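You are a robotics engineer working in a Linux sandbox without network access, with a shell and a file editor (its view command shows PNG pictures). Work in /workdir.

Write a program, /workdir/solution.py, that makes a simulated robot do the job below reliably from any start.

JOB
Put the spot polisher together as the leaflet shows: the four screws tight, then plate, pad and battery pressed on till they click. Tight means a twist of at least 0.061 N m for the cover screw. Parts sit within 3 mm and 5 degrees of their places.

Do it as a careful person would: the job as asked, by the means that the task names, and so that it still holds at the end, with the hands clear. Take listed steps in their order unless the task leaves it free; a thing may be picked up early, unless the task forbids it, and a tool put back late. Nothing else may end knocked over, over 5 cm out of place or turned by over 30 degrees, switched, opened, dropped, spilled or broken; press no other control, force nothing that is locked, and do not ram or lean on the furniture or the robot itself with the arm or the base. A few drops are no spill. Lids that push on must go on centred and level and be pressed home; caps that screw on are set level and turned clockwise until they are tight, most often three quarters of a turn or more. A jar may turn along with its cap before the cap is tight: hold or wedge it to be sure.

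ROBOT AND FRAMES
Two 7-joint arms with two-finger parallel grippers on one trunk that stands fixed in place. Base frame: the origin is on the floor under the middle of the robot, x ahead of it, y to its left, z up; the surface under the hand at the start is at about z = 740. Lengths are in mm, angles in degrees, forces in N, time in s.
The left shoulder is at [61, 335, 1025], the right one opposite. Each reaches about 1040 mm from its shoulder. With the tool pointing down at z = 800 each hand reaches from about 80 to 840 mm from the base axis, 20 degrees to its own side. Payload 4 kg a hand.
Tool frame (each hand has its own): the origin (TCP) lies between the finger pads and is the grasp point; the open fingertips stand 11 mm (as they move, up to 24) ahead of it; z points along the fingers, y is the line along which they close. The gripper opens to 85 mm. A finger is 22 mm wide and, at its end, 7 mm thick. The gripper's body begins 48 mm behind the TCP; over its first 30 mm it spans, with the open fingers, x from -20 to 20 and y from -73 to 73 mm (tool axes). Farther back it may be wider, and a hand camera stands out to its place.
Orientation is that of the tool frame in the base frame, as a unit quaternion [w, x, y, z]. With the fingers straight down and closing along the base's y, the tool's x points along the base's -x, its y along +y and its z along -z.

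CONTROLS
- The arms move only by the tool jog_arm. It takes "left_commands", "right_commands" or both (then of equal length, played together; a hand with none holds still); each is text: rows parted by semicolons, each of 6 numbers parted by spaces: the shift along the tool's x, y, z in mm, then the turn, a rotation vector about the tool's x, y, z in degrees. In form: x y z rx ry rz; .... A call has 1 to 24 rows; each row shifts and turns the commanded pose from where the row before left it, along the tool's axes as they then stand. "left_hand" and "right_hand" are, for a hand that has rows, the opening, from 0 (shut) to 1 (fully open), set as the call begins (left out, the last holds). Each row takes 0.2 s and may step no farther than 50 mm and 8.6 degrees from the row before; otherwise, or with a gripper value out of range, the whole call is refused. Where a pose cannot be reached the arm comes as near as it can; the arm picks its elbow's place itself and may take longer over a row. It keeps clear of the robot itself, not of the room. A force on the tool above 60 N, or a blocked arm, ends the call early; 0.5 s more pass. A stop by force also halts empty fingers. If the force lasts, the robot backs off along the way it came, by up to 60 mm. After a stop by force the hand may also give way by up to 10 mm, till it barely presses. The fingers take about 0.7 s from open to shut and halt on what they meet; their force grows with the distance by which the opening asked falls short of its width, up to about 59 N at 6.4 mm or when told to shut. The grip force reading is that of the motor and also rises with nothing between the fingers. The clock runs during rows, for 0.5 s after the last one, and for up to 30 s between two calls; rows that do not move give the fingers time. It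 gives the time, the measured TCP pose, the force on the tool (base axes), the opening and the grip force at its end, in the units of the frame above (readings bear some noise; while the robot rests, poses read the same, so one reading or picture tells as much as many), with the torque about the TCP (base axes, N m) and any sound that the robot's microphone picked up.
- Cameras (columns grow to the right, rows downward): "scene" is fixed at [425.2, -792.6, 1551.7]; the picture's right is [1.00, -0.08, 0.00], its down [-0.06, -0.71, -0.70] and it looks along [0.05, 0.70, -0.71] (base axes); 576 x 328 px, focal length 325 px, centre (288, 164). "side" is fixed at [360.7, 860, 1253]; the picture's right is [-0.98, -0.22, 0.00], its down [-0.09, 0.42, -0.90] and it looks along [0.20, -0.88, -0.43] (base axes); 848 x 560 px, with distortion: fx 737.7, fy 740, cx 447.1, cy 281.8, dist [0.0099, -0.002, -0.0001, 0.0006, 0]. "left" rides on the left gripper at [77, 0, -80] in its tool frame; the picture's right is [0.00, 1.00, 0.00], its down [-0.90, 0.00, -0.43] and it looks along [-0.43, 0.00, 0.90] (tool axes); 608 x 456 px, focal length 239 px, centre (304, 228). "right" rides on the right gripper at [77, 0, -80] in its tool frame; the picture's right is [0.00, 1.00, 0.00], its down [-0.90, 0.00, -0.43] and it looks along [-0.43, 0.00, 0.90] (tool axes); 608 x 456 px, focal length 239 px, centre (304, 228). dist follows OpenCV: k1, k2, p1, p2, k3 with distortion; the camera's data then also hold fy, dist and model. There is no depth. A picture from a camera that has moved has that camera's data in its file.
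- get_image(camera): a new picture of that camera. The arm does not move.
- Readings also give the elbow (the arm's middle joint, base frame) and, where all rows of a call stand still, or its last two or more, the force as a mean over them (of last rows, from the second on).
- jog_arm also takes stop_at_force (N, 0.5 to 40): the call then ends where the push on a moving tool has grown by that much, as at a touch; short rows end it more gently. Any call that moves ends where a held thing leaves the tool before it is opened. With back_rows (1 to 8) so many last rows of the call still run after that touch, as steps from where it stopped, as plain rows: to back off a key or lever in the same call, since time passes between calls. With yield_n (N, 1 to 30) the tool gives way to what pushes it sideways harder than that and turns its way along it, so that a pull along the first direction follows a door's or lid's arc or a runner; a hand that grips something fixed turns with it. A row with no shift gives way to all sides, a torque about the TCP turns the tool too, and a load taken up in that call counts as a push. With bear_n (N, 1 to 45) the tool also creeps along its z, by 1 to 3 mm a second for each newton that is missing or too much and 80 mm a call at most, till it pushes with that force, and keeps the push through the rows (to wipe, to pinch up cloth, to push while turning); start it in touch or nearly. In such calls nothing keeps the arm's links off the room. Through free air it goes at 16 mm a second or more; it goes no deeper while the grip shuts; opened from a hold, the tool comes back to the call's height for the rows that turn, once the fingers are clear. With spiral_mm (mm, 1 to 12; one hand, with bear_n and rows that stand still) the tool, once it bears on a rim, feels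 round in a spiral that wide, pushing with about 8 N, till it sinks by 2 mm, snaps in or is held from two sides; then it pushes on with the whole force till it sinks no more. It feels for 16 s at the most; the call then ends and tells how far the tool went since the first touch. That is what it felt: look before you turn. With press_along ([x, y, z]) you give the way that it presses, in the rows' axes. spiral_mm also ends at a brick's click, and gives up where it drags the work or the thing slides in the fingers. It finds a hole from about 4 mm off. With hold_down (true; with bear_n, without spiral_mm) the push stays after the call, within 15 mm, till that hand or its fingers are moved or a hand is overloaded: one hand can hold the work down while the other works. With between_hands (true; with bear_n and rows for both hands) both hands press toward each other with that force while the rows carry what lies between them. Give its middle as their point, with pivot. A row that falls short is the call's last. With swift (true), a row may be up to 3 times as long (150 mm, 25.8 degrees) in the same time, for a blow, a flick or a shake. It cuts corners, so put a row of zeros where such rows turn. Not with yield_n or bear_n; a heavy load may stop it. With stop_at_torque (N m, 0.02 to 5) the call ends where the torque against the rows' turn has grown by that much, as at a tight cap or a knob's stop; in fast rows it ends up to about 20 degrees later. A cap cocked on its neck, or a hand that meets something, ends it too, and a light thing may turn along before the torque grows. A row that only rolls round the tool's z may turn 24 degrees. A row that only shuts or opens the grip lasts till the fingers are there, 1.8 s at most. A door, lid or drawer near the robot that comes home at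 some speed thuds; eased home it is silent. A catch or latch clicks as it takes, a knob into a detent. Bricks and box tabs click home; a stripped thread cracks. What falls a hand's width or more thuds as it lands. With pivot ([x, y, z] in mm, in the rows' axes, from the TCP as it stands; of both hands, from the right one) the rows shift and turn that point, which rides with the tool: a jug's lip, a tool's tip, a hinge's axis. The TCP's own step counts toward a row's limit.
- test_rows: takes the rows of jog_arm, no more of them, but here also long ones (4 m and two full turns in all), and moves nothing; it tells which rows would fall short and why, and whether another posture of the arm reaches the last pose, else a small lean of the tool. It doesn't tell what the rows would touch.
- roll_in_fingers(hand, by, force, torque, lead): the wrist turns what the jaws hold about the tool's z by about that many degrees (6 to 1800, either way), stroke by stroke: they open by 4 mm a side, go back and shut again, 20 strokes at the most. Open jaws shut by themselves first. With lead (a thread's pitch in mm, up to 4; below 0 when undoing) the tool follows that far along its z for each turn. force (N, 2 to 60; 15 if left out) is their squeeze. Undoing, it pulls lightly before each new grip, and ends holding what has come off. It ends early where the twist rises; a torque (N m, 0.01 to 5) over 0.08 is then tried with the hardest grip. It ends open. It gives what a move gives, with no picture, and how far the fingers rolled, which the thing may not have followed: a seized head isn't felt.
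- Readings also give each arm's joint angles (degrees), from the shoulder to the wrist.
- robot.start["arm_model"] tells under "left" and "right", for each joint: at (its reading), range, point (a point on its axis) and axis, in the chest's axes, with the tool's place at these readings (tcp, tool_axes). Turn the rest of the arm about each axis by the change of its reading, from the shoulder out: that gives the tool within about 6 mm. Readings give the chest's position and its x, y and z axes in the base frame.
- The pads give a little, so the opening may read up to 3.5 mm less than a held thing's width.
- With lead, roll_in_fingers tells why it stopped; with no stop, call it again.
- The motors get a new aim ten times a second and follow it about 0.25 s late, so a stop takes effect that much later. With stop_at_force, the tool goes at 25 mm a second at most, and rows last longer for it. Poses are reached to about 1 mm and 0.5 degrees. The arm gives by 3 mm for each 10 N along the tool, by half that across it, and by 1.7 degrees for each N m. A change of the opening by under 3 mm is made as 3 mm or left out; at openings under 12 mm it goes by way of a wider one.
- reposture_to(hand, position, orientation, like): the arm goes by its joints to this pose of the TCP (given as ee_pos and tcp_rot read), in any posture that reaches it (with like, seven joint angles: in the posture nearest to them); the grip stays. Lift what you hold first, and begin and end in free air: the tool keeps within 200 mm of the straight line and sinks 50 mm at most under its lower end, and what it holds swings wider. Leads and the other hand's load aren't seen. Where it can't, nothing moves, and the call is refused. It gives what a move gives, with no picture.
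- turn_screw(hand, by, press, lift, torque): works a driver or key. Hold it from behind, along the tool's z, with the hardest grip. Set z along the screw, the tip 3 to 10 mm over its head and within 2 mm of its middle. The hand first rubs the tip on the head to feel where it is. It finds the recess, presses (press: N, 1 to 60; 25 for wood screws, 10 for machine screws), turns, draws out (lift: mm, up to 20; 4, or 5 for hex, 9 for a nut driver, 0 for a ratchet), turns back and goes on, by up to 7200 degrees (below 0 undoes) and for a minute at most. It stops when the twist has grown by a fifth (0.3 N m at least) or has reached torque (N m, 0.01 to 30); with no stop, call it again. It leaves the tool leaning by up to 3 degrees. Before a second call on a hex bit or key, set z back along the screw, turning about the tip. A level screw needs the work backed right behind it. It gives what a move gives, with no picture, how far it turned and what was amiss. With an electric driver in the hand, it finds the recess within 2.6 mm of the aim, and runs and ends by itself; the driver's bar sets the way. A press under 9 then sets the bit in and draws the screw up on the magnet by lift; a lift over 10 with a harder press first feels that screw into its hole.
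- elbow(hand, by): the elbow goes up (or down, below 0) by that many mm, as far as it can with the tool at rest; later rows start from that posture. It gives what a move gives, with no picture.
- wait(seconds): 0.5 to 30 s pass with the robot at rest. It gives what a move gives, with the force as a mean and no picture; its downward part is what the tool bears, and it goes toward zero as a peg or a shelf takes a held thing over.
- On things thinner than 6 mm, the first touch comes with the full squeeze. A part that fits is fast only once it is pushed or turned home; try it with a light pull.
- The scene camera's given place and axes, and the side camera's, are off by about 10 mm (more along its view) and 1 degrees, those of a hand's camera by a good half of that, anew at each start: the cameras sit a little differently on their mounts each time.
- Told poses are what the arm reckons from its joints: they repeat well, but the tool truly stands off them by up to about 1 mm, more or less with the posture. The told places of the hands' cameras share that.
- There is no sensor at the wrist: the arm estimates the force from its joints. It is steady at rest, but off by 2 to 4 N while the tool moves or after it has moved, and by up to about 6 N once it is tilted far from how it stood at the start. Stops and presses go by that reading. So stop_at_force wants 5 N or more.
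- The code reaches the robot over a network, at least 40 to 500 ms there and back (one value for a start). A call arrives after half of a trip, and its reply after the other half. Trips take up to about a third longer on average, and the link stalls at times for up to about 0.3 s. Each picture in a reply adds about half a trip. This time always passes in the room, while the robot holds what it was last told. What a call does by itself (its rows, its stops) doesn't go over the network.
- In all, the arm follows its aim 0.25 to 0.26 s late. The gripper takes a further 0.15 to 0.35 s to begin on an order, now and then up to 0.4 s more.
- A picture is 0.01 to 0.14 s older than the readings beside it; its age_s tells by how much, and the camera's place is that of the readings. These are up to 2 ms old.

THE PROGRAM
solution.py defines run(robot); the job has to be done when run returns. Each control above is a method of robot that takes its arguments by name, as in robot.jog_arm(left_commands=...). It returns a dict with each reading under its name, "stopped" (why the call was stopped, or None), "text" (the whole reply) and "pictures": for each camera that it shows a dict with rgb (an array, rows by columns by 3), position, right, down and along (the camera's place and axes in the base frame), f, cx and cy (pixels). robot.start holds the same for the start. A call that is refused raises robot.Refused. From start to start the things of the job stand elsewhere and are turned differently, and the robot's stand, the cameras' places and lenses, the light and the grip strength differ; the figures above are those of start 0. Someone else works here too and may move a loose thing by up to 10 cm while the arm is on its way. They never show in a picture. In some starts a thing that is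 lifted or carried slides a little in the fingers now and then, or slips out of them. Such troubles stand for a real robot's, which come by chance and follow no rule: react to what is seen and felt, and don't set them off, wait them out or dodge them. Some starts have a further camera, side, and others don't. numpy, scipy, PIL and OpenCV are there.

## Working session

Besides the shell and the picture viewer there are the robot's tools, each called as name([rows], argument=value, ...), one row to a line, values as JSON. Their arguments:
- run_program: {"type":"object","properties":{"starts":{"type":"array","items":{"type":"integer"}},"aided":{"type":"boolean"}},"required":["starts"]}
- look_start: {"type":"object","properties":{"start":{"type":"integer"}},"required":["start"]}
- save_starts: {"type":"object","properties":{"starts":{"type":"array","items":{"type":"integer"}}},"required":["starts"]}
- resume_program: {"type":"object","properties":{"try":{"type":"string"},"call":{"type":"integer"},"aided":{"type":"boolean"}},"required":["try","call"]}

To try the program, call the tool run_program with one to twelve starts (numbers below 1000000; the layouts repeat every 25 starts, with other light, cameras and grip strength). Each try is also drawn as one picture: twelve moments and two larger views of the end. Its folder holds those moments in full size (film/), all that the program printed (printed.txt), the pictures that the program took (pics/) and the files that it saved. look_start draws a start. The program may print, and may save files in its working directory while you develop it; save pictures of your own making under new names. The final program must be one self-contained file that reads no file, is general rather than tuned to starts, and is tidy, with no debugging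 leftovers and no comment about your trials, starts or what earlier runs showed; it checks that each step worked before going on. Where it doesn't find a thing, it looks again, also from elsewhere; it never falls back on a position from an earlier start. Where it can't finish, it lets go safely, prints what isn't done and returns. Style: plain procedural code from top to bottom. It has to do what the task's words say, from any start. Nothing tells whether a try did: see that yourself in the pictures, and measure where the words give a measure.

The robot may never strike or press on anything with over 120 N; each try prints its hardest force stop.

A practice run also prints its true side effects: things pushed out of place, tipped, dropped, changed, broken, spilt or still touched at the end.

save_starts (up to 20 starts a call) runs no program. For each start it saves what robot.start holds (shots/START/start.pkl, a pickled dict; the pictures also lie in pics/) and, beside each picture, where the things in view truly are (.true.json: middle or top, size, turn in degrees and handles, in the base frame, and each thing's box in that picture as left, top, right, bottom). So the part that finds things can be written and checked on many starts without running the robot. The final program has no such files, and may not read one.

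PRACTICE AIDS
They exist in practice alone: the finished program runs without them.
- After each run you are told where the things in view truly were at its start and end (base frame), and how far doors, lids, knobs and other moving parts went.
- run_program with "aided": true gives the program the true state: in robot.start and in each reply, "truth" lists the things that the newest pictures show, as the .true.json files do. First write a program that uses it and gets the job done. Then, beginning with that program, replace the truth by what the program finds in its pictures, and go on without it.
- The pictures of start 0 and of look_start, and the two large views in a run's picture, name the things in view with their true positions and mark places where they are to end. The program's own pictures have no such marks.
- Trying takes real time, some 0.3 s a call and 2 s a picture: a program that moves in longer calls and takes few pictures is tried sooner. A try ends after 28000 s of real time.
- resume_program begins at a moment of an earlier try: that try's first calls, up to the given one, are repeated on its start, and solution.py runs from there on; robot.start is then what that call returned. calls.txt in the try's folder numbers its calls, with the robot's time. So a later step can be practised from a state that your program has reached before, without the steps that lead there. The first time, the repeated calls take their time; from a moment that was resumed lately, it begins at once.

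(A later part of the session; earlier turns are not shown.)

```bash
cd /workdir; cat src/30_sight.py src/40_survey.py
```

```text
# ---------------------------------------------------------------- pictures

def paint_table():
    """For each paint and each colour of a balanced picture: how well they agree, from 0 to 1."""
    r, g, b = np.log((np.indices((64, 64, 64)).reshape(3, -1) + 0.5) / 40 + 0.04)
    table = []
    for name, (red, blue, bright, spread) in PAINTS.items():
        tint = np.array([red, blue])
        seen = np.c_[r - g, b - g]
        share = np.clip(seen @ tint / (tint @ tint + 1e-6), *((0.35, 3) if name in ("red", "blue") else (0.6, 1.6)))
        slack = 0.022 + 0.11 * share * norm(tint) + 0.01 / np.exp(g)
        table.append(np.exp(-0.5 * ((norm(seen - share[:, None] * tint) / slack) ** 2 + (((r + g + b) / 3 - bright) / spread) ** 4)))
    return np.array(table, np.float32)


AGREEMENT = paint_table()
MOUNT = shift(77, 0, -80) @ turn(y=-25.5) @ turn(z=90)


def told_pose(picture):
    T = shift(*picture["position"])
    T[:3, :3] = Rotation.from_matrix(np.array([picture[k] for k in ("right", "down", "along")]).T).as_matrix()
    return T


def faintest(grain, brightness):
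    """The weakest step in a picture that counts as an edge."""
    return 1.5 * grain + np.minimum(brightness / 8, 14)


def develop(hand, picture, tool, width):
    """A view: the picture, its balanced colours, and the distance to its edges for each of eight directions."""
    light = cv2.GaussianBlur(np.asarray(picture["rgb"], np.float32) ** 2, (0, 0), 0.7)
    samples = light[:340:4, ::4].reshape(-1, 3)
    light *= 160 ** 2 / np.median(samples[samples[:, 1] > np.percentile(samples[:, 1], 35)], axis=0)
    image = np.sqrt(light)
    code = np.clip(image / 4, 0, 63).astype(np.int32) @ np.array([4096, 64, 1], np.int32)
    dx, dy = cv2.Sobel(image, -1, 1, 0), cv2.Sobel(image, -1, 0, 1)
    grain = float(np.median(np.hypot(dx, dy).max(axis=2)))
    gain = 30 / faintest(grain, cv2.blur(image.mean(axis=2), (3, 3)))[..., None]
    lines = cv2.Canny(np.int16(dx * gain), np.int16(dy * gain), 30, 54, L2gradient=True) > 0
    doubled = cv2.GaussianBlur(np.dstack([(dx * dx - dy * dy).sum(axis=2), 2 * (dx * dy).sum(axis=2)]), (0, 0), 0.7)
    normal = np.degrees(np.arctan2(doubled[..., 1], doubled[..., 0])) / 2
    gaps = np.array([cv2.distanceTransform(np.uint8(~(lines & (np.abs(wrap(normal - 22.5 * k, 180)) < 24))), cv2.DIST_L2, 5)
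                     for k in range(8)])
    return dict(hand=hand, width=width, pose=tool @ MOUNT, tool=tool, gripper=dict(shape=gripper(round(width)), pose=tool),
                f=picture["f"], centre=np.array([picture["cx"], picture["cy"]]) - 0.5, imprints={},
                light=light, code=code, gaps=np.uint8(np.minimum(gaps * 8, 255)), grain=grain)


def camera(view):
    return view["pose"] @ S["lens"][view["hand"]]["pose"]


def pixels(view, local):
    return view["centre"] + view["f"] * local[..., :2] / np.maximum(local[..., 2:], 5.0)


def project(view, points):
    return pixels(view, carry(inv(camera(view)), points))


def in_frame(view, uv, margin=3):
    return ((uv > margin) & (uv < np.array(view["code"].shape[::-1]) - 1 - margin)).all(axis=-1)


def imprint(view, thing):
    """A thing's depth and its edges in a view, at half the picture's size."""
    key = id(thing["shape"]), thing["pose"].tobytes(), camera(view).tobytes()
    if key not in view["imprints"]:
        shape, T = thing["shape"], inv(camera(view)) @ thing["pose"]
        view["imprints"][key] = []
        busy = np.array([prism["rough"] or "printed" in shape for prism in shape["prisms"]])[shape["owners"]]
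        for points in shape["skin"], np.r_[shape["skin"][busy], edges(shape, inv(T)[:3, 3])[:, :3]]:
            local = carry(T, points)
            uv = pixels(view, local)
            shown = in_frame(view, uv, 0) & (local[:, 2] > 30)
            view["imprints"][key].append((tuple(np.int16(uv[shown, ::-1] / 2 + 0.25).T), np.float32(local[shown, 2])))
    return view["imprints"][key]


def backdrop(view, things):
    """Notes in the view how deep the known things lie at each pixel, and which edges they account for."""
    rows, columns = view["code"].shape
    depth, fresh = np.full((rows // 2, columns // 2), 1e4, np.float32), np.ones((rows // 2, columns // 2), np.float32)
    for thing in things:
        np.minimum.at(depth, *imprint(view, thing)[0])
    depth = cv2.erode(depth, np.ones((3, 3)))
    farthest = cv2.dilate(depth, np.ones((3, 3)))
    for thing in things:
        at, depths = imprint(view, thing)[1]
        fresh[tuple(index[depths < farthest[at] + 7] for index in at)] = 0.3
    view["depth"], view["fresh"] = (cv2.resize(image, (columns, rows), interpolation=cv2.INTER_NEAREST)
                                    for image in (depth, cv2.erode(fresh, np.ones((3, 3)))))
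    shape = view["gripper"]["shape"]
    local = carry(inv(camera(view)) @ view["tool"], shape["skin"])
    for k in range(len(shape["prisms"])):
        own = local[(shape["owners"] == k) & (local[:, 2] > 35)]
        if len(own) > 2:
            hull = cv2.convexHull(np.int32(np.round(pixels(view, own))))
            cv2.fillConvexPoly(view["depth"], hull, 0.0)
            cv2.polylines(view["depth"], [hull], True, 0.0, 7)


# ---------------------------------------------------------------- fitting shapes to edges

def seen_edges(view, thing, others):
    """The edge points and tangents of a thing, in its own frame, that the view can show."""
    eye = camera(view)[:3, 3]
    found = edges(thing["shape"], carry(inv(thing["pose"]), eye))
    found = found[in_frame(view, project(view, carry(thing["pose"], found[:, :3])))]
    found = found[::len(found) // 700 + 1]
    if len(found):
        found = found[~hidden(carry(thing["pose"], found[:, :3]), eye, [thing, view["gripper"], *others])]
    return found


def trace(view, thing, found, reach):
    """For each edge point: how far off the picture's edge lies, how clear it is, and how a shift moves the point."""
    eye = camera(view)
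    local = carry(inv(eye) @ thing["pose"], found[:, :3])
    uv = pixels(view, local)
    along = unit(pixels(view, carry(inv(eye) @ thing["pose"], found[:, :3] + 0.1 * found[:, 3:])) - uv)
    across = np.c_[-along[:, 1], along[:, 0]]
    steps = np.arange(-reach - 1.0, reach + 1.01, 0.25)
    spots = np.float32(uv[:, None] + steps[:, None] * across[:, None])
    profile = sum(cv2.remap(view["light"], spots + np.float32(k * along[:, None]), None, cv2.INTER_LINEAR,
                            borderMode=cv2.BORDER_REPLICATE) for k in (-0.8, 0, 0.8)) / 3
    slope, contrast = (norm(p[:, 4:] - p[:, :-4]) / np.sqrt(3) for p in (profile, np.sqrt(profile)))
    steps = steps[2:-2]
    peaks = np.pad((slope[:, 1:-1] >= slope[:, :-2]) & (slope[:, 1:-1] >= slope[:, 2:]), ((0, 0), (1, 1)))
    clear = peaks * contrast / (contrast + faintest(view["grain"], np.sqrt(profile[:, 2:-2]).mean(axis=2)) / 4)
    best = np.argmax(clear * np.exp(-0.5 * (steps / reach) ** 2), axis=1)
    weights = (slope / 1000) ** 4 * np.exp(-0.5 * ((steps - steps[best][:, None]) / 0.6) ** 2)
    offsets = weights @ steps / (weights.sum(axis=1) + 1e-20)
    pull = np.c_[across, -(across * local[:, :2]).sum(axis=1) / local[:, 2]] * view["f"] / local[:, 2:]
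    return offsets, clear[np.arange(len(best)), best], pull @ eye[:3, :3].T


def clarity(views, thing, others):
    """How strong, on the whole, the pictures' edges are along those of a thing."""
    total, count = 0.0, 1e-6
    for view in views:
        found = seen_edges(view, thing, others)
        if len(found) > 5:
            off, clear, _ = trace(view, thing, found, 1.5)
            weight = max(norm(camera(view)[:3, 3] - middle(thing)), 120) ** -2
            total, count = total + weight * (clear / (1 + (off / 1.2) ** 4)).sum(), count + weight * len(found)
    return total / count


def middle(thing):
    return carry(thing["pose"], thing["shape"]["middle"])


def pivot(frame):
    """The axes in which a frame's spread is given: a held thing's grip, else base axes for things."""
    if "grip" in frame:
        return frame["grip"]
    return shift(*middle(frame)) if "shape" in frame else frame["pose"]


def adjust(sights, loose, others=(), reaches=(5, 3, 3, 2, 1.5, 1.5)):
    """Moves the loose frames, each within its spread, till the things lie on the edges in their views.

    sights holds (view, thing) pairs; loose holds (frame, spread) pairs, a frame being a thing, a view or a lens.
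    """
    slots = {id(frame): slice(6 * k, 6 * k + 6) for k, (frame, _) in enumerate(loose)}
    spreads = np.concatenate([spread for _, spread in loose]) + 1e-4
    moved = np.zeros(len(spreads))
    for stage, reach in enumerate(reaches):
        if stage % 3 == 0:
            traced = [(view, thing, seen_edges(view, thing, [t for t in others if t is not thing])) for view, thing in sights]
        rows, offsets, weights = [], [], []
        for view, thing, found in traced:
            if len(found) < 6:
                continue
            off, clear, pull = trace(view, thing, found, reach)
            points, row = carry(thing["pose"], found[:, :3]), np.zeros((len(found), len(spreads)))
            for frame, T, sign in (thing, pivot(thing), 1), (S["lens"][view["hand"]], camera(view), -1), (view, pivot(view), -1):
                if id(frame) in slots:
                    lever = np.radians(np.cross(points - T[:3, 3], pull))
                    row[:, slots[id(frame)]] = sign * np.c_[pull @ T[:3, :3], lever @ T[:3, :3]]
            rows.append(row)
            offsets.append(off)
            weights.append(clear ** 2 * min(1.0, 100 / len(found)))
        if not rows:
            return
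        rows, offsets, weights = np.vstack(rows), np.concatenate(offsets), np.concatenate(weights)
        step = np.zeros(len(spreads))
        for _ in range(4):
            trust = weights / (1 + ((offsets - rows @ step) / (0.35 * reach)) ** 2) * min(1.0, 2 / reach) ** 2
            step = np.linalg.solve((rows.T * trust) @ rows + np.diag(spreads ** -2),
                                   (rows.T * trust) @ offsets - moved / spreads ** 2)
        moved += step
        for frame, _ in loose:
            frame["pose"] = pivot(frame) @ nudge(step[slots[id(frame)]]) @ inv(pivot(frame)) @ frame["pose"]


# ---------------------------------------------------------------- searching for shapes

HEIGHTS = np.linspace(0.994, -0.994, 170)
DIRECTIONS = np.c_[np.cos(2.39996 * np.arange(170)), np.sin(2.39996 * np.arange(170)), HEIGHTS / np.sqrt(1 - HEIGHTS ** 2)]
DIRECTIONS = np.float32(unit(DIRECTIONS))
MARKS = 36
FLOOR = np.array([200.0, -700.0])


def some(rows, count, weights=None):
    return rows[S["rng"].choice(len(rows), count, len(rows) < count or weights is not None,
                                None if weights is None else weights / weights.sum())]


def evenly(rows, weights):
    return rows[np.searchsorted(np.cumsum(weights), (np.arange(MARKS) + 0.5) / MARKS * weights.sum())]


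def sketch(shape, direction):
    """As seen from a direction: some edge points, their neighbours along the edge, some skin points and their paints."""
    eye, thing = shape["middle"] + direction * (200 + shape["size"].max()), [dict(shape=shape, pose=np.eye(4))]
    lines = some(edges(shape, eye), 8 * MARKS)
    lines = lines[~hidden(lines[:, :3], eye, thing)]
    flat, ways = np.cross(lines[:, :3], direction), unit(np.cross(lines[:, 3:], direction))
    crowd = (norm(flat[:, None] - flat) < 1 + shape["size"].max() / 40).sum(axis=1) * np.sqrt(((ways @ ways.T) ** 8).sum(axis=1) + 1)
    lines = evenly(lines, 1 / crowd)
    spots = some(np.arange(len(shape["skin"])), 8 * MARKS)
    facing = np.maximum(solid_gap(shape["prisms"], shape["skin"][spots] + 0.5 * direction), 0)
    spots = evenly(spots, facing ** 2 * ~hidden(shape["skin"][spots], eye, thing) + 1e-9)
    return np.r_[lines[:, :3], shape["skin"][spots], lines[:, :3] + 0.5 * lines[:, 3:]], shape["paints"][spots]


def glance(views, shape, poses, slack):
    """How well each pose of a shape agrees with the views in edges and in colour; slack is in mm."""
    if "sketches" not in shape:
        shape["sketches"] = np.full((len(DIRECTIONS), 3 * MARKS, 3), np.nan, np.float32), np.zeros((len(DIRECTIONS), MARKS), int)
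    points, paints = shape["sketches"]
    sums, counts, cover = np.zeros((len(poses), 2)), np.zeros((len(poses), 2)), np.zeros(len(poses))
    for view in views:
        T = np.float32(inv(camera(view)) @ poses)
        middle = T[:, :3, :3] @ np.float32(shape["middle"]) + T[:, :3, 3]
        shown = np.flatnonzero(in_frame(view, pixels(view, middle), -shape["size"].max() / 2) & (middle[:, 2] > 30))
        T, scale = T[shown], view["f"] / middle[shown, 2:]
        picks = np.argmax(-(middle[shown, None] @ T[:, :3, :3])[:, 0] @ DIRECTIONS.T, axis=1)
        for k in np.unique(picks[np.isnan(points[picks, 0, 0])]):
            points[k], paints[k] = sketch(shape, DIRECTIONS[k])
        local = points[picks] @ T[:, :3, :3].transpose(0, 2, 1) + T[:, None, :3, 3]
        uv = pixels(view, local)
        along, uv = uv[:, 2 * MARKS:] - uv[:, :MARKS], uv[:, :2 * MARKS]
        inside = in_frame(view, uv)
        at = np.where(inside, np.int32(uv[..., 1] + 0.5) * view["code"].shape[1] + np.int32(uv[..., 0] + 0.5), 0)
        seen = inside & (view["depth"].ravel()[at] > local[:, :2 * MARKS, 2] - 9)
        cover[shown] += seen[:, :MARKS].mean(axis=1) * inside.mean(axis=1) ** 2 + shape.get("printed", 0)
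        seen = seen * np.minimum(scale, 2) / MARKS
        slant = np.int32(np.arctan2(along[..., 1], along[..., 0]) * (8 / np.pi) + 12.5) % 8
        misses = view["gaps"].reshape(8, -1)[slant, at[:, :MARKS]] / (8.8 + 8 * slack * scale)
        if shape.get("printed"):
            colours = view["gaps"].reshape(8, -1)[:, at[:, MARKS:]].min(axis=0) < 50
        else:
            colours = AGREEMENT[paints[picks], view["code"].ravel()[at[:, MARKS:]]]
            seen[:, MARKS:] *= np.where(paints[picks] > 1, 6, 1)
        marks = np.c_[view["fresh"].ravel()[at[:, :MARKS]] / (1 + misses ** 4), colours]
        sums[shown] += (marks * seen).reshape(-1, 2, MARKS).sum(axis=2)
        counts[shown] += seen.reshape(-1, 2, MARKS).sum(axis=2)
    lines, colours = (sums / (counts + 0.1)).T
    return lines * (0.25 + 0.75 * np.minimum(colours / 0.55, 1)) * np.minimum(cover / min(0.4 * len(views), 1.2), 1)


def merit(views, shape, pose):
    """The agreement of one pose, marked down where poses beside it agree as well."""
    aside = [shift(*(0.45 * shape["size"].max() * turn(z=angle)[:3, 0])) @ pose for angle in heading(pose[:3, 2]) + np.arange(0, 360, 45)]
    own, *others = glance(views, shape, np.array([pose, *aside]), 0.7)
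    return min(own, 2.5 * (own - max(others)))


def cells(points):
    return tuple(np.moveaxis(np.int32(np.clip((points[..., :2] - FLOOR) / 2, 0, (499, 699))), -1, 0))


def relief(things):
    """The height of the table and the things on it, in cells of 2 mm."""
    ground = np.full((500, 700), S["table"], np.float32)
    for thing in things:
        points = carry(thing["pose"], thing["shape"]["skin"])
        np.maximum.at(ground, cells(points), np.float32(points[:, 2]))
    return cv2.morphologyEx(ground, cv2.MORPH_CLOSE, np.ones((3, 3)))


def rest(shape, poses, ground):
    """Lets each pose down, or raises it, till the shape rests on the ground."""
    if "feet" not in shape:
        shape["feet"] = np.unique(shape["skin"][np.argmax(shape["skin"] @ DIRECTIONS.T, axis=0)], axis=0)
    feet = shape["feet"] @ poses[:, :3, :3].transpose(0, 2, 1) + poses[:, None, :3, 3]
    poses[:, 2, 3] += (ground[cells(feet)] - feet[..., 2]).max(axis=1)
    return poses


def guesses(views, shape, count, tumbled, region):
    """Poses that put a point of the shape on a pixel of its colour, with the middle inside the region."""
    found = []
    for cue in shape["cues"]:
        paint, rays = list(PAINTS).index(cue), []
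        for view in views:
            weights = AGREEMENT[paint, view["code"]] ** 2 * (view["depth"] > 0) * np.where(view["depth"] < 1e4, 0.3, 1)
            weights *= view["fresh"] ** 3
            if not any(PAINTS[cue][:2]) or cue == "paper":
                weights *= view["gaps"].min(axis=0) < 14
            v, u = np.nonzero(weights > 0.02)
            T = camera(view)
            ways = lift((np.c_[u, v] - view["centre"]) / view["f"], 1) @ T[:3, :3].T
            depth = np.minimum(view["depth"][v, u], (T[2, 3] - S["table"]) / np.maximum(-ways[:, 2], 0.05))
            spots = T[:3, 3] + ways * depth[:, None]
            inside = (np.abs(spots[:, :2] - region[0]) < region[1] + shape["size"].max()).all(axis=1)
            rays.append(np.c_[spots, ways / np.minimum(ways[:, 2:], -0.05), weights[v, u]][inside])
        rays = np.vstack(rays)
        if len(rays):
            rays = some(rays, count // len(shape["cues"]), rays[:, 6])
            attitudes = Rotation.random(len(rays), S["rng"]) if tumbled else Rotation.from_euler(
                "yz", np.c_[S["rng"].choice(shape["lies"], len(rays)), S["rng"].uniform(0, 360, len(rays))], degrees=True)
            poses = np.tile(np.eye(4), (len(rays), 1, 1))
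            poses[:, :3, :3] = attitudes.as_matrix()
            anchors = attitudes.apply(some(shape["skin"][shape["paints"] == paint], len(rays)))
            above = rest(shape, poses, np.zeros((500, 700)))[:, 2, 3] + anchors[:, 2]
            poses[:, :3, 3] = rays[:, :3] + rays[:, 3:6] * above[:, None] - anchors
            found.append(poses[(np.abs(poses[:, :2, :3] @ shape["middle"] + poses[:, :2, 3] - region[0]) < region[1]).all(axis=1)])
    return np.vstack(found) if found else np.zeros((0, 4, 4))


def shake(shape, poses, reach, tumbled):
    """The poses, each moved about by some reach."""
    sizes = reach * S["rng"].uniform(0.2, 1, (len(poses), 1))
    spins = S["rng"].normal(size=(len(poses), 3)) * sizes / (0.35 * shape["size"].max()) * (tumbled, tumbled, 1)
    out = poses.copy()
    out[:, :3, :3] = Rotation.from_rotvec(spins).as_matrix() @ poses[:, :3, :3]
    out[:, :3, 3] += (poses - out)[:, :3, :3] @ shape["middle"] + S["rng"].normal(size=(len(poses), 3)) * sizes
    return out


def search(views, shape, others, tumbled, region):
    """The few poses of a shape, resting on the table or on the other things, that agree best with the views."""
    ground = cv2.erode(relief(others), np.ones((3, 3)))
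    for view in views:
        backdrop(view, others)
    poses = guesses(views, shape, 12000 if tumbled else 3000, tumbled, region)
    if not len(poses):
        return []
    first = 2 + shape["size"].max() / 22
    for slack, keep in np.geomspace((first, 200 if tumbled else 70), (0.8, 14), 12 if tumbled else 7):
        poses = rest(shape, poses, ground)
        poses = poses[np.argsort(-glance(views, shape, poses, slack))]
        places = (poses[:, :2, :3] @ shape["middle"] + poses[:, :2, 3]) / (3 * first)
        kinds = np.c_[places, 1.5 * poses[:, :3, 2], poses[:, :2, 0] * (shape["turns"] < 5)]
        best = poses[np.sort(np.unique(np.round(kinds), axis=0, return_index=True)[1])[:int(keep)]]
        poses = np.vstack([best, shake(shape, np.repeat(best, 12, axis=0), slack, tumbled),
                           shake(shape, np.repeat(best[:8], 25, axis=0), slack, tumbled)])
    return sorted(best, key=lambda pose: -merit(views, shape, pose))[:3]


# ---------------------------------------------------------------- finding things

TABLE = np.array([640.0, 0.0]), np.array([320.0, 540.0])
FIXTURES = "body", "key stand", "block", "leaflet"
SCREWS = "screw 1", "screw 2", "screw 3", "screw 4"
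EASIEST_FIRST = ("pad", "shroud", "battery", "plate", "counterweight", "cover", "blue bearing", "red bearing", "spindle",
                 "spacer", *SCREWS)
GOOD, FAIR, POOR = 0.55, 0.45, 0.33


def shape_of(name):
    return SHAPES["screw" if name in SCREWS else name]


def tilt(thing):
    return angle_between(thing["pose"][:3, 2], UP)


def all_but(*names):
    return [thing for name, thing in S["things"].items() if name not in names]


def about_middle(thing, T):
    """The thing's pose after a turn T, given in base axes, about its middle."""
    return shift(*middle(thing)) @ T @ shift(*-middle(thing)) @ thing["pose"]


def settle(views, thing, others, spread=2.0):
    """Fits a thing finely. One that lies on the table in its usual way is held to that."""
    sights = [(view, thing) for view in views]
    adjust(sights, [(thing, spread * np.array([1, 1, 1, 2, 2, 2]))], others, (3, 2, 2, 1.5))
    if thing["shape"].get("reversible") and tilt(thing) > 90:
        thing["pose"] = thing["pose"] @ shift(z=thing["shape"]["size"][2]) @ turn(x=180)
    lie, axis = thing["shape"]["lies"][0], thing["pose"][:3, 2]
    flat = about_middle(thing, swing(axis, (turn(z=heading(axis)) @ turn(y=lie))[:3, 2]))
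    flat = rest(thing["shape"], flat[None], np.full((500, 700), S["table"]))[0]
    if abs(tilt(thing) - lie) < 4 + lie / 15 and middle(thing)[2] < carry(flat, thing["shape"]["middle"])[2] + 2:
        thing["pose"] = flat
        adjust(sights, [(thing, [1, 1, 0.3, 0, 0, 2])], others, (2, 1.5, 1.5))
    for view in views:
        backdrop(view, others)
    oddness = min(abs(tilt(thing) - usual) for usual in thing["shape"]["lies"]) / 1500
    thing["merit"] = (merit(views, thing["shape"], thing["pose"]) + clarity(views, thing, others)) / 2 - oddness
    return thing


def find(name, views, region, tumbled):
    """The likeliest place of a thing in a region, as far as the views show; None if nothing looks like it."""
    shape, others = shape_of(name), all_but(name)
    found = [settle(views, dict(shape=shape, pose=pose), others) for pose in search(views, shape, others, tumbled, region)]
    found = [thing for thing in found if (np.abs(middle(thing)[:2] - TABLE[0]) < TABLE[1]).all()
             and not any(twin["shape"] is shape and norm(middle(twin) - middle(thing)) < 6 for twin in others)]
    return max(found, key=lambda thing: thing["merit"], default=None)


def calibrate(views):
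    """Finds how the cameras really sit, from the fingers and the polisher's body, and with that the fixed things."""
    pads = []
    for hand in HANDS:
        own = [view for view in views if view["hand"] == hand]
        ideal = fingers(np.eye(4), own[0]["width"])
        still = [dict(view, pose=MOUNT, gripper=ideal, depth=np.full(view["code"].shape, 1e4), fresh=np.ones(view["code"].shape))
                 for view in own]
        best, eye = np.zeros(3), camera(still[0])
        for slack in 5, 2.5, 1.2:
            offsets = best + S["rng"].normal(size=(1000, 3)) * slack * (1.3, 1.3, 3)
            poses = np.array([eye @ shift(*-offset) @ inv(eye) @ ideal["pose"] for offset in offsets])
            best = offsets[np.argmax(glance(still, ideal["shape"], poses, slack))]
        S["lens"][hand]["pose"] = S["lens"][hand]["pose"] @ shift(*best)
        pads += [(view, ideal) for view in still]
    lenses = [(S["lens"][hand], [4, 4, 4, 1, 1, 1]) for hand in HANDS]
    adjust(pads, [(lens, [3, 3, 3, 0, 0, 1]) for lens, _ in lenses])
    for name in FIXTURES:
        found = [dict(shape=SHAPES[name], pose=pose) for _ in range(2)
                 for pose in search(views, SHAPES[name], all_but(), False, (TABLE[0], TABLE[1] + 190))]
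        for thing in found:
            adjust([(view, thing) for view in views], [(thing, [9, 9, 3, 0.5, 0.5, 3])], all_but(), (9, 6, 4, 3, 2, 2))
            thing["merit"] = glance(views, thing["shape"], thing["pose"][None], 2)[0]
        if not found:
            raise Trouble("the %s is not to be seen" % name)
        S["things"][name] = max(found, key=lambda thing: thing["merit"])
        if name != "leaflet":
            S["things"][name]["pose"] = shift(*S["things"][name]["pose"][:3, 3]) @ turn(z=heading(S["things"][name]["pose"][:3, 0]))
            adjust(pads + [(view, thing) for view in views for thing in all_but()],
                   lenses + [(thing, [5, 5, 5, 0, 0, 3]) for thing in all_but()] + [(view, [0.3] * 3 + [0.03] * 3) for view in views],
                   all_but(), (7, 5, 3, 2, 1.5, 1.5))
            S["table"] = S["things"]["body"]["pose"][2, 3]


def take_stock(views, names, least=FAIR):
    """Finds loose parts anywhere on the table: first lying as they mostly do, then in any attitude."""
    for name in names:
        S["things"].pop(name, None)
    for attitudes, enough in ([False], GOOD), ([False, True], least):
        for name in (name for name in names if name not in S["things"]):
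            found = max(filter(None, (find(name, views, TABLE, tumbled) for tumbled in attitudes)), key=lambda t: t["merit"], default=None)
            if found and found["merit"] > enough:
                S["things"][name] = found
```

```bash
cd /workdir; cat src/45_ways.py src/50_plan.py
```

```text
# ---------------------------------------------------------------- getting about

def roof(things, margin):
    """The relief of the things, and of those that went missing, widened on all sides by a margin."""
    size = 2 * int(margin / 2) + 1
    return cv2.dilate(relief(things + S["missed"]), cv2.getStructuringElement(cv2.MORPH_ELLIPSE, (size, size)))


def rise_needed(T, points, ceiling):
    points = carry(T, points)
    return max(0.0, (ceiling[cells(points)] + 12 - points[:, 2]).max())


def within_reach(hand, T):
    """The pose, drawn in toward the shoulder if the arm would be overstretched."""
    span = T[:3, 3] - 309.5 * T[:3, 2] - S["shoulder"][hand]
    spare = np.sqrt(729 ** 2 - span[2] ** 2) - norm(span[:2])
    return shift(*unit(span[:2]) * min(spare, 0)) @ T


def unwind(hand):
    """Lifts an arm whose shoulder or wrist has turned over, or is at a stop, and parks it in its usual posture."""
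    joints, (x, y, z, w) = S["reading"][hand + "_joint angles"], Rotation.from_matrix(PARKING[hand][:3, :3]).as_quat()
    if min(joints[1], joints[5]) < 0 or np.abs(joints).max() > 174.3:
        for height in 920, 1000:
            move(hand, [within_reach(hand, shift(z=max(0, height - S["aim"][hand][2, 3])) @ S["aim"][hand])])
        reply = call("reposture_to", hand=hand, position=PARKING[hand][:3, 3].tolist(), orientation=[w, x, y, z],
                     like=[0, 25, 0, 85, 0, 70, 0])
        S["aim"][hand] = where(hand)
        arrive(hand, reply)


def travel(hand, target, width=None):
    """Takes the hand, and what it holds, to a pose: straight up, over what lies between, and straight down."""
    other = HANDS[hand == "left"]
    if other in S["busy"] and target is not PARKING[hand]:
        travel(other, PARKING[other])
        S["busy"].remove(other)
    S["busy"].add(hand)
    unwind(hand)
    held = S["held"] if S["held"] and S["held"]["hand"] == hand else None
    points = [gripper(round(w))["skin"] for w in (opening(hand), width) if w is not None]
    if held:
        points.append(carry(inv(held["hold"]), shape_of(held["name"])["skin"]))
    ceiling, points = roof(all_but(held and held["name"]), 22), np.vstack(points)
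    if norm((target - S["aim"][hand])[:2, 3]) > 25:
        ceiling = np.maximum(ceiling, S["table"] + (35 if held else 80))
    poses = [S["aim"][hand], *way(hand, S["aim"][hand], target, 40, hand_roll(hand))]
    own = np.array([T[2, 3] for T in poses])
    needs = np.array([rise_needed(T, points, ceiling) for T in poses])
    heights = np.pad(np.where(needs > 0, own + needs, 0), 1)
    heights = np.maximum(own, np.max([heights[:-2], heights[1:-1], heights[2:]], axis=0))
    heights = np.minimum(np.maximum.accumulate(heights), np.maximum.accumulate(heights[::-1])[::-1])
    stops = [within_reach(hand, shift(z=z - T[2, 3]) @ T) for T, z in zip(poses, heights)] + [target]
    if width is not None and needs[0] > 0:
        arrive(hand, move(hand, stops[:1]))
    arrive(hand, move(hand, stops, 48, width, rests=2))
    resync(hand, where(hand))


def arrive(hand, reply):
    """Checks that a move ended where it should, and that what the hand held is still there."""
    held = S["held"]
    if held and held["hand"] == hand:
        thing = S["things"][held["name"]]
        thing["pose"] = where(hand) @ inv(held["hold"])
        if opening(hand) < min(0.45 * held["width"], held["width"] - 3) or S["reading"][hand + "_grip_force"] < 2:
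            thing["pose"] = rest(thing["shape"], thing["pose"][None], relief(all_but(held["name"])))[0]
            S["held"] = None
            raise Trouble("the %s slipped out" % held["name"])
    if reply["stopped"]:
        raise Trouble("the %s arm was stopped: %s" % (hand, reply["stopped"]))


PARKING = {hand: tool_pose((380, 500 * SIDE[hand], 1000), 20 * SIDE[hand]) for hand in HANDS}
STATIONS = [(480, 400, 0, 0), (690, 400, 0, 22), (720, 200, 0, 25), (680, 10, 0, 25), (500, 30, -50, 0), (470, 200, 0, 0)]


def look(hand):
    """A view from a hand's camera. The fixed things that it shows correct the hand's reckoning."""
    view = develop(hand, S["robot"].get_image(camera=hand)["pictures"][hand], where(hand), opening(hand))
    resync(hand, view["tool"])
    if S["things"]:
        reckoned = view["pose"]
        view["pose"] = shift(*-S["offset"][hand]) @ reckoned
        adjust([(view, S["things"][name]) for name in FIXTURES[:3]], [(view, [0.8, 0.8, 0.6, 0, 0, 0])], all_but(), (4, 2, 1.5, 1.5))
        change = shift(*(view["pose"] - reckoned)[:3, 3])
        S["offset"][hand], S["aim"][hand] = carry(change, S["offset"][hand]), change @ S["aim"][hand]
        view["tool"] = view["gripper"]["pose"] = change @ view["tool"]
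    return view


def survey(height, aside=0):
    """Views of the whole table from both hands."""
    views = []
    for hand in HANDS:
        for x, y, yaw, lean in STATIONS:
            travel(hand, tool_pose((x - aside, SIDE[hand] * (y + aside), height), SIDE[hand] * yaw, lean), 85)
            views.append(look(hand))
    return views


def viewpoint(hand, points, bearing, others, ceiling):
    """A handy pose from which the camera sees most of the points, from the side that the bearing names if it can."""
    point, choices = points.mean(axis=0), []
    for slant, distance, yaw, lean in itertools.product((36, 22, 8), (150, 190, 240), range(-120, 121, 30), (0, 15, 30, 45)):
        T = tool_pose((0, 0, 0), yaw, lean)
        eye = point + distance * (turn(z=bearing) @ turn(y=slant))[:3, 2]
        T[:3, 3] = eye - carry(T, MOUNT[:3, 3])
        x, y, z = carry(inv(T @ MOUNT), point)
        if abs(x) < 0.8 * z and -0.5 * z < y < 0.1 * z:
            choices.append((strain(hand, T) + (36 - slant) / 12 + distance / 50 + apart(T, S["aim"][hand])[1] / 60, T, eye))
    for cost, T, eye in sorted(choices, key=lambda choice: choice[0]):
        if np.isfinite(cost) and not rise_needed(T, gripper(85)["skin"], ceiling) and hidden(points, eye, others).mean() < 0.45:
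            return T


def nearer_hand(point):
    if len(S["busy"]) == 1 and norm((point - S["shoulder"][min(S["busy"])])[:2]) < 640:
        return min(S["busy"])
    return HANDS[int(point[1] < 0)]


def crown(thing):
    """Some points on the upper third of a thing."""
    points = carry(thing["pose"], thing["shape"]["skin"])
    points = points[points[:, 2] > points[:, 2].max() - 0.35 * np.ptp(points[:, 2])]
    return points[::len(points) // 30 + 1] + UP


def look_around(points, but=None):
    """Close views of some points from three sides."""
    hand, views, ceiling = nearer_hand(points[0]), [], roof(all_but(), 22)
    start = heading((S["aim"][hand] @ MOUNT)[:3, 3] - points[0])
    for bearing in start + np.array([0, 120, 240]):
        T = viewpoint(hand, points, bearing, all_but(but), ceiling)
        if T is not None:
            travel(hand, T, 85)
            views.append(look(hand))
    return views


def cocked(views, shape, poses):
    """The pose, among these and any near them, that agrees best with the views; it need not rest on anything."""
    for reach in 4, 4, 2.5, 1.5, 1:
        poses = np.vstack([poses, shake(shape, np.repeat(poses, 40, axis=0), reach, True)])
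        poses = poses[np.argsort(-glance(views, shape, poses, reach / 3))[:15]]
    return poses[0]


def recognise(name, views, known):
    """The part as close views show it best: near where it was known to be, or else farther off."""
    shape, others = known["shape"], all_but(name)
    for view in views:
        backdrop(view, others)
    raised = np.array([shift(z=rise) @ known["pose"] for rise in np.arange(0, 26, 1.5)])
    starts = raised[sorted({0, np.argmax(glance(views, shape, raised, 1))})]
    best = max((settle(views, dict(known, pose=pose), others) for pose in starts), key=lambda thing: thing["merit"])
    if known.get("placed"):
        other = settle(views, dict(known, pose=cocked(views, shape, raised)), others)
        best = other if other["merit"] > best["merit"] + 0.04 else best
        best["merit"] += 0.12
    place = middle(known)[:2]
    for reach, tumbled in (15, False), (25, True), (200, False), (200, True):
        if reach < 100 or best["merit"] < GOOD:
            found = find(name, views, (place, np.full(2, reach)), tumbled)
            if found and found["merit"] > max(best["merit"] + (0.04 if tumbled else 0.01), GOOD * (reach > 100)):
                best = found
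    return best


def nooks():
    """Places beside and within the fixed things that are hard to see from afar."""
    return [carry(S["things"][name]["pose"], [spot]) for name, spot in (
        ("block", (0, -35, 24)), ("block", (-60, 20, 5)), ("body", (70, -200, 5)), ("body", (70, -30, 5)), ("body", (0, 0, 130)),
        ("body", (-70, -30, 5)), ("body", (-70, -220, 5)))]


def locate(name):
    """Brings a part's pose up to date from close by. One that isn't where it was is looked for everywhere."""
    hunts = [lambda: survey(950, 0), *(functools.partial(look_around, spot) for spot in nooks()), lambda: survey(920, 50)]
    if name not in S["things"]:
        hunts.insert(0, hunts.pop(1))
    for least, hunt in (FAIR, None), *itertools.product((FAIR, POOR), hunts):
        if hunt:
            take_stock(hunt(), [name], least)
        for _ in range(3):
            known = S["things"].get(name)
            if not known:
                break
            views = look_around(crown(known), name)
            found = recognise(name, views, known) if views else None
            S["missed"].append(S["things"].pop(name))
            if found and found["merit"] > least:
                S["things"][name] = found
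                if norm(middle(found) - middle(known)) < 20:
                    return S["missed"].clear()
    raise Lost("the %s is nowhere to be seen" % name)


# ---------------------------------------------------------------- choosing a grasp

BACK_OFF = 35.0
STEEPEST = 61.0
SPINS = {spin: turn(z=spin) for spin in range(-360, 360, 15)}


def seats(name):
    """The free places where a part comes to rest on the polisher, before it is pressed home or screwed in."""
    shape = shape_of(name)
    poses = [S["things"]["body"]["pose"] @ shift(*place, shape.get("click", 0)) @ shape["seat"] for place in shape.get("places", [(0, 0)])]
    return [P for P in poses if not any(thing["shape"] is shape and norm((middle(thing) - P[:3, 3])[:2]) < 3 for thing in all_but(name))]


def holds(shape):
    """The ways to hold a shape, apart from the side they come from: each with its tool pose in the shape's frame."""
    if "holds" not in shape:
        shape["holds"] = []
        for line in shape["grips"]:
            width = shape.get("soft", line["width"])
            points, tip = gripper(round(line["width"] + 3))["skin"] + (0, 0, 1), tip_reach(width)
            points = points[points[:, 2] > -60]
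            for height, pitch, side, depth in itertools.product(line["heights"], range(-180, 180, 10), (0, -5, 5, -8.5, 8.5),
                                                                (1, 2, 3, 4.5, 6.5, 9, 14)):
                T = shift(0, line["offset"], height) @ DOWN @ turn(y=pitch) @ shift(side, 0, depth - tip)
                stretch = carry(inv(T), np.linspace(line["low"], line["high"], 60)[:, None] * UP)
                touch = np.mean((np.abs(stretch[:, 0]) < 10.2) & (stretch[:, 2] < tip - 1.2) & (stretch[:, 2] > tip - 36))
                touch *= line["high"] - line["low"]
                if touch > 2.2 and gap(dict(shape=shape, pose=inv(SPINS[line["spins"][0]] @ T)), points, 1).min() > 0.7:
                    lever = norm(carry(inv(T), shape["middle"])[[0, 2]] - (0, tip - 8))
                    cost = 9 / min(touch, 14) + abs(side) / 15 + min(abs(pitch), 90) / 60 + lever / 60 + (line["width"] < 6)
                    cost += max(0, 3 - depth) * (line["width"] < 9)
                    shape["holds"].append(dict(pose=T, cost=cost, spins=line["spins"], span=line["width"], width=width))
    return shape["holds"]


def clamps(thing, widest):
    """Rough holds across a thing from any side; they serve only to bring it into the open."""
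    skin, found = carry(thing["pose"], thing["shape"]["skin"]), []
    for yaw, lean, side in itertools.product(range(0, 360, 15), (0, 20, 40), (0, -4, 4, -7, 7)):
        T = tool_pose(middle(thing), yaw, lean) @ shift(x=side)
        local = carry(inv(T), skin)
        local = local[np.abs(local[:, 0]) < 11]
        span = np.ptp(local[:, 1])
        if span < min(widest, 74):
            ends = [local[np.abs(local[:, 1] - end) < 0.4].mean(axis=0) for end in (local[:, 1].min(), local[:, 1].max())]
            G = T @ shift(0, local[:, 1].min() + span / 2, 3 + span / 8 - tip_reach(span))
            G[2, 3] += max(0, S["table"] + 1.2 - carry(G, gripper(round(span))["skin"])[:, 2].min())
            if all(z < tip_reach(span) - 0.5 for _, _, z in carry(inv(G) @ T, ends)):
                askew = angle_between(ends[1] - ends[0], np.eye(3)[1])
                found.append(dict(pose=inv(thing["pose"]) @ G, cost=6 + askew / 30 + abs(side) / 7 + lean / 20 + span / 25,
                                  spins=[0], span=span, width=thing["shape"].get("soft", span), rough=True))
    return found


def room_for(name, margin=0.0):
    return all_but(name), roof(all_but(name), 8), margin


def crowding(poses, width, room):
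    """The cost of having the gripper at these poses: it grows near things, and is infinite where they collide."""
    others, ceiling, margin = room
    points = np.vstack([carry(T, gripper(round(width))["skin"]) for T in poses])
    low = points[:, 2].min() - S["table"]
    points, nearest = points[points[:, 2] < ceiling[cells(points)] + 6], 6.0
    for thing in others:
        if len(points) and low > 0.4 and nearest >= 0.6:
            nearest = min(nearest, gap(thing, points, 7).min() - margin)
    return np.inf if low <= 0.4 or nearest < 0.6 else 0.3 / min(low, 3) + 1.5 / nearest - 0.35


def retreat(T):
    """The way by which the open hand comes to a grasp and leaves it."""
    back = T @ shift(z=-BACK_OFF)
    return [T, T @ shift(z=-BACK_OFF / 4), T @ shift(z=-BACK_OFF / 2), back, shift(z=25) @ back, shift(z=60) @ back]


def clearing(T, hold, room, plays):
    """The cost of a grasp at T, coming, lifting and going, and how far to open the fingers for it."""
    widths = [min(85, max(13, hold["span"] + play)) for play in plays]
    if not np.isfinite(crowding([T], widths[-1], room)):
        return np.inf, None
    more, width = min((crowding(retreat(T), w, room) + 4 / (w - hold["span"]), w) for w in widths)
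    return more + crowding([shift(z=z) @ T for z in (0, 8, 20, 45)], hold["width"], room), width


def effort(hand, T):
    lean = angle_between(T[:3, 2], -UP)
    if lean > STEEPEST or not np.isfinite(strain(hand, shift(z=50) @ T)):
        return np.inf
    return strain(hand, T) + (lean / 60) ** 2


def seatings(name, grip_pose):
    """The poses in which a part may be let go on the polisher: on its seat, or so little above that it slides there."""
    turns, drops = min(shape_of(name)["turns"], 12), shape_of(name).get("drops", [0])
    if grip_pose[2, 2] > -np.cos(np.radians(STEEPEST)):
        return []
    return [(0.3 * (drop - drops[0]), P @ shift(z=drop) @ SPINS[360 * k // turns])
            for P in seats(name) for drop in drops for k in range(turns)]


def elbow_room(name, height):
    """For each cell: how far it is from the nearest other thing that reaches above the height."""
    return 2 * cv2.distanceTransform(np.uint8(relief(all_but(name)) < height), cv2.DIST_L2, 5)


def laid(shape, poses, spot):
    """The poses, moved so that the shape rests on the table at the spot."""
    poses[:, :2, 3] = spot - poses[:, :2, :3] @ shape["middle"]
    return rest(shape, poses, np.full((500, 700), S["table"] + 0.5))


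def free_spots(name):
    """Clear spots on the table that both hands reach, the roomiest first."""
    clear, found = elbow_room(name, S["table"] + 2), []
    for y in -140, 0, 140:
        spots = np.array(list(itertools.product(range(440, 531, 10), range(y - 60, y + 61, 10))), float)
        found.append(spots[np.argmax(np.minimum(clear[cells(spots)], 100) - 0.1 * norm(spots - (470, y)))])
    found.sort(key=lambda spot: -clear[cells(spot)])
    return found[:1] + [spot for spot in found[1:] if clear[cells(spot)] > shape_of(name)["size"].max() / 2 + 30]


def outlook(name, spot, ends):
    """For each way in which a part's axis may point at the spot: the cost of taking it from there to its seat."""
    shape = shape_of(name)
    poses = laid(shape, np.array([SPINS[yaw] @ turn(y=shape["lies"][0]) for yaw in range(0, 360, 30)]), spot)
    poses = poses[:12 if shape["lies"][0] else 1]
    return np.resize([min(15, best_grasp(name, spun(shape, P), holds(shape), seatings, ends)["cost"]) for P in poses], 12)


def stagings(name, grip_pose, spots):
    """Poses in which a held part may be set down, costed by how ill it then lies for the next grasp."""
    shape, found = shape_of(name), []
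    amiss = {lean: abs(angle_between((tool_pose((0, 0, 0), 0, lean) @ inv(grip_pose))[:3, 2], UP) - shape["lies"][0])
             for lean in range(-60, 61, 10)}
    for (spot, costs), lean in itertools.product(spots, sorted(amiss, key=amiss.get)[:4]):
        poses = laid(shape, np.array([tool_pose((0, 0, 0), yaw, lean) @ inv(grip_pose) for yaw in range(0, 360, 30)]), spot)
        found += [(amiss[lean] / 10 + costs[round(heading(P[:3, 2]) / 30) % 12] + norm(P[:2, 2]) + P[0, 2], P) for P in poses]
    return found


def cheapest(hand, hold, grip_pose, choices, room):
    """Of some (cost, pose) choices for leaving a part, the best once reach and room are counted in."""
    best = dict(cost=np.inf)
    for cost, P in sorted(((cost + effort(hand, P @ grip_pose), P) for cost, P in choices), key=lambda choice: choice[0]):
        if cost + 0.6 < best["cost"]:
            more, width = clearing(P @ grip_pose, hold, room, (12, 6))
            if cost + more < best["cost"]:
                best = dict(cost=cost + more, goal=P, release=width)
    return best


def spun(shape, pose):
    """The pose, with a round shape turned about its own axis so that its x rises as steeply as it can."""
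    return pose @ turn(z=heading(pose[2])) if shape["turns"] > 4 and abs(pose[2, 2]) < 0.99 else pose


def best_grasp(name, pose, choices, goals, ends, shunned=(), margin=0.8):
    """The cheapest way to take a part by one of the holds and leave it in one of the poses that goals gives.

    ends keeps what was found out about leaving it."""
    room, picks, best = room_for(name), [], dict(cost=np.inf)
    for hold in choices:
        poses = pose @ np.array([SPINS[spin] for spin in hold["spins"]]) @ hold["pose"]
        usable = (poses[:, 2, 2] < -np.cos(np.radians(STEEPEST))) & (np.abs(poses[:, 2, 1]) < 0.66)
        usable &= poses[:, 2, 3] + poses[:, 2, 2] * tip_reach(hold["width"]) - 9.5 * np.abs(poses[:, 2, 0]) > S["table"]
        picks += [(hold["cost"] + 4 * T[2, 1] ** 2, hold, spin, T) for spin, T, ok in zip(hold["spins"], poses, usable) if ok]
    for first, hold, spin, T in sorted(picks, key=lambda pick: pick[0]):
        cleared, grip_pose = None, SPINS[spin] @ hold["pose"]
        for hand in HANDS if first + 1.2 < best["cost"] else ():
            key = hand, id(hold), spin * (shape_of(name)["turns"] < 5)
            cost = first + effort(hand, T) + sum(2 for h, other in shunned if h == hand and apart(other, T)[1] < 25)
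            if cost + 0.5 + ends.get(key, dict(cost=0.7))["cost"] >= best["cost"]:
                continue
            more, width = cleared = cleared or clearing(T, hold, (*room[:2], margin), (20, 12, 6))
            if key not in ends and cost + more + 0.7 < best["cost"]:
                ends[key] = cheapest(hand, hold, grip_pose, goals(name, grip_pose), room)
            if key in ends and cost + more + ends[key]["cost"] < best["cost"]:
                best = hold | ends[key] | dict(name=name, hand=hand, hold=grip_pose, opening=width, cost=cost + more + ends[key]["cost"])
    return best


def plan(name, shunned, bold):
    """The best way to take a part to its seat, or else to a place where it can be taken better; None if there is none.

    A bold plan lets the fingers graze what is beside the part, and may take a long part by its ends."""
    thing, ends, margin = S["things"][name], {}, -1.0 if bold else 0.8
    shape = thing["shape"]
    thing["pose"] = spun(shape, thing["pose"])
    grasp = dict(best_grasp(name, thing["pose"], holds(shape), seatings, ends, shunned, margin), final=True)
    if grasp["cost"] > 10:
        spots = [(spot, outlook(name, spot, ends) + 0.3 * k) for k, spot in enumerate(free_spots(name))]
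        choices = holds(shape) + clamps(thing, np.inf if bold else 1.6 * np.median(shape["size"]))
        staged = best_grasp(name, thing["pose"], choices, functools.partial(stagings, spots=spots), {}, shunned, margin)
        if staged["cost"] - 2 < grasp["cost"]:
            grasp = dict(staged, final=False)
    return grasp if np.isfinite(grasp["cost"]) else None


def plan_shove(name):
    """A hand, and the poses between which its shut fingers push or drag a hemmed-in part toward more room; or None."""
    thing, room, choices = S["things"][name], room_for(name, 0.8), []
    skin = carry(thing["pose"], thing["shape"]["skin"])
    floor, peak = skin[:, 2].min(), skin[skin[:, 2] > skin[:, 2].max() - 0.7].mean(axis=0)
    clear = elbow_room(name, floor + 2.5)
    for bearing in range(0, 360, 15):
        step, across = SPINS[bearing][:3, :2].T
        spare = [clear[cells(skin + length * step)].min() for length in (0, 12, 24, 36)]
        behind = middle(thing) + (((skin - middle(thing)) @ step).min() - 16) * step
        touches = [(abs(side) / 6, (*(behind + side * across)[:2], floor + 1.2 + lean / 6), lean, False)
                   for lean in (0, 15, 30) for side in (0, -6, 6)]
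        touches += [(4 + abs(side) / 6, peak + side * across - 3.5 * UP, 0, True) for side in (0, -4, 4)]
        for hand, yaw, (cost, place, lean, on_top) in itertools.product(HANDS, range(0, 360, 30), touches):
            T = tool_pose(place, yaw, lean) @ shift(z=-tip_reach(0))
            if min(spare) >= spare[0] - 2:
                cost += effort(hand, T) + effort(hand, shift(*45 * step) @ T) + step[0] - min(spare[-1], 30) / 4
                choices.append((cost, hand, T, step, on_top))
    for cost, hand, T, step, on_top in sorted(choices, key=lambda choice: choice[0]):
        poses = [shift(*length * step + rise * UP) @ T for length in (0, 15, 30, 45) for rise in (0, 30)]
        if np.isfinite(cost) and np.isfinite(crowding(poses, 0, room)):
            if on_top or np.isfinite(crowding(poses[:2], 0, ([thing], roof([thing], 8), 0))):
                return hand, poses[0], poses[-2]
    return None
```

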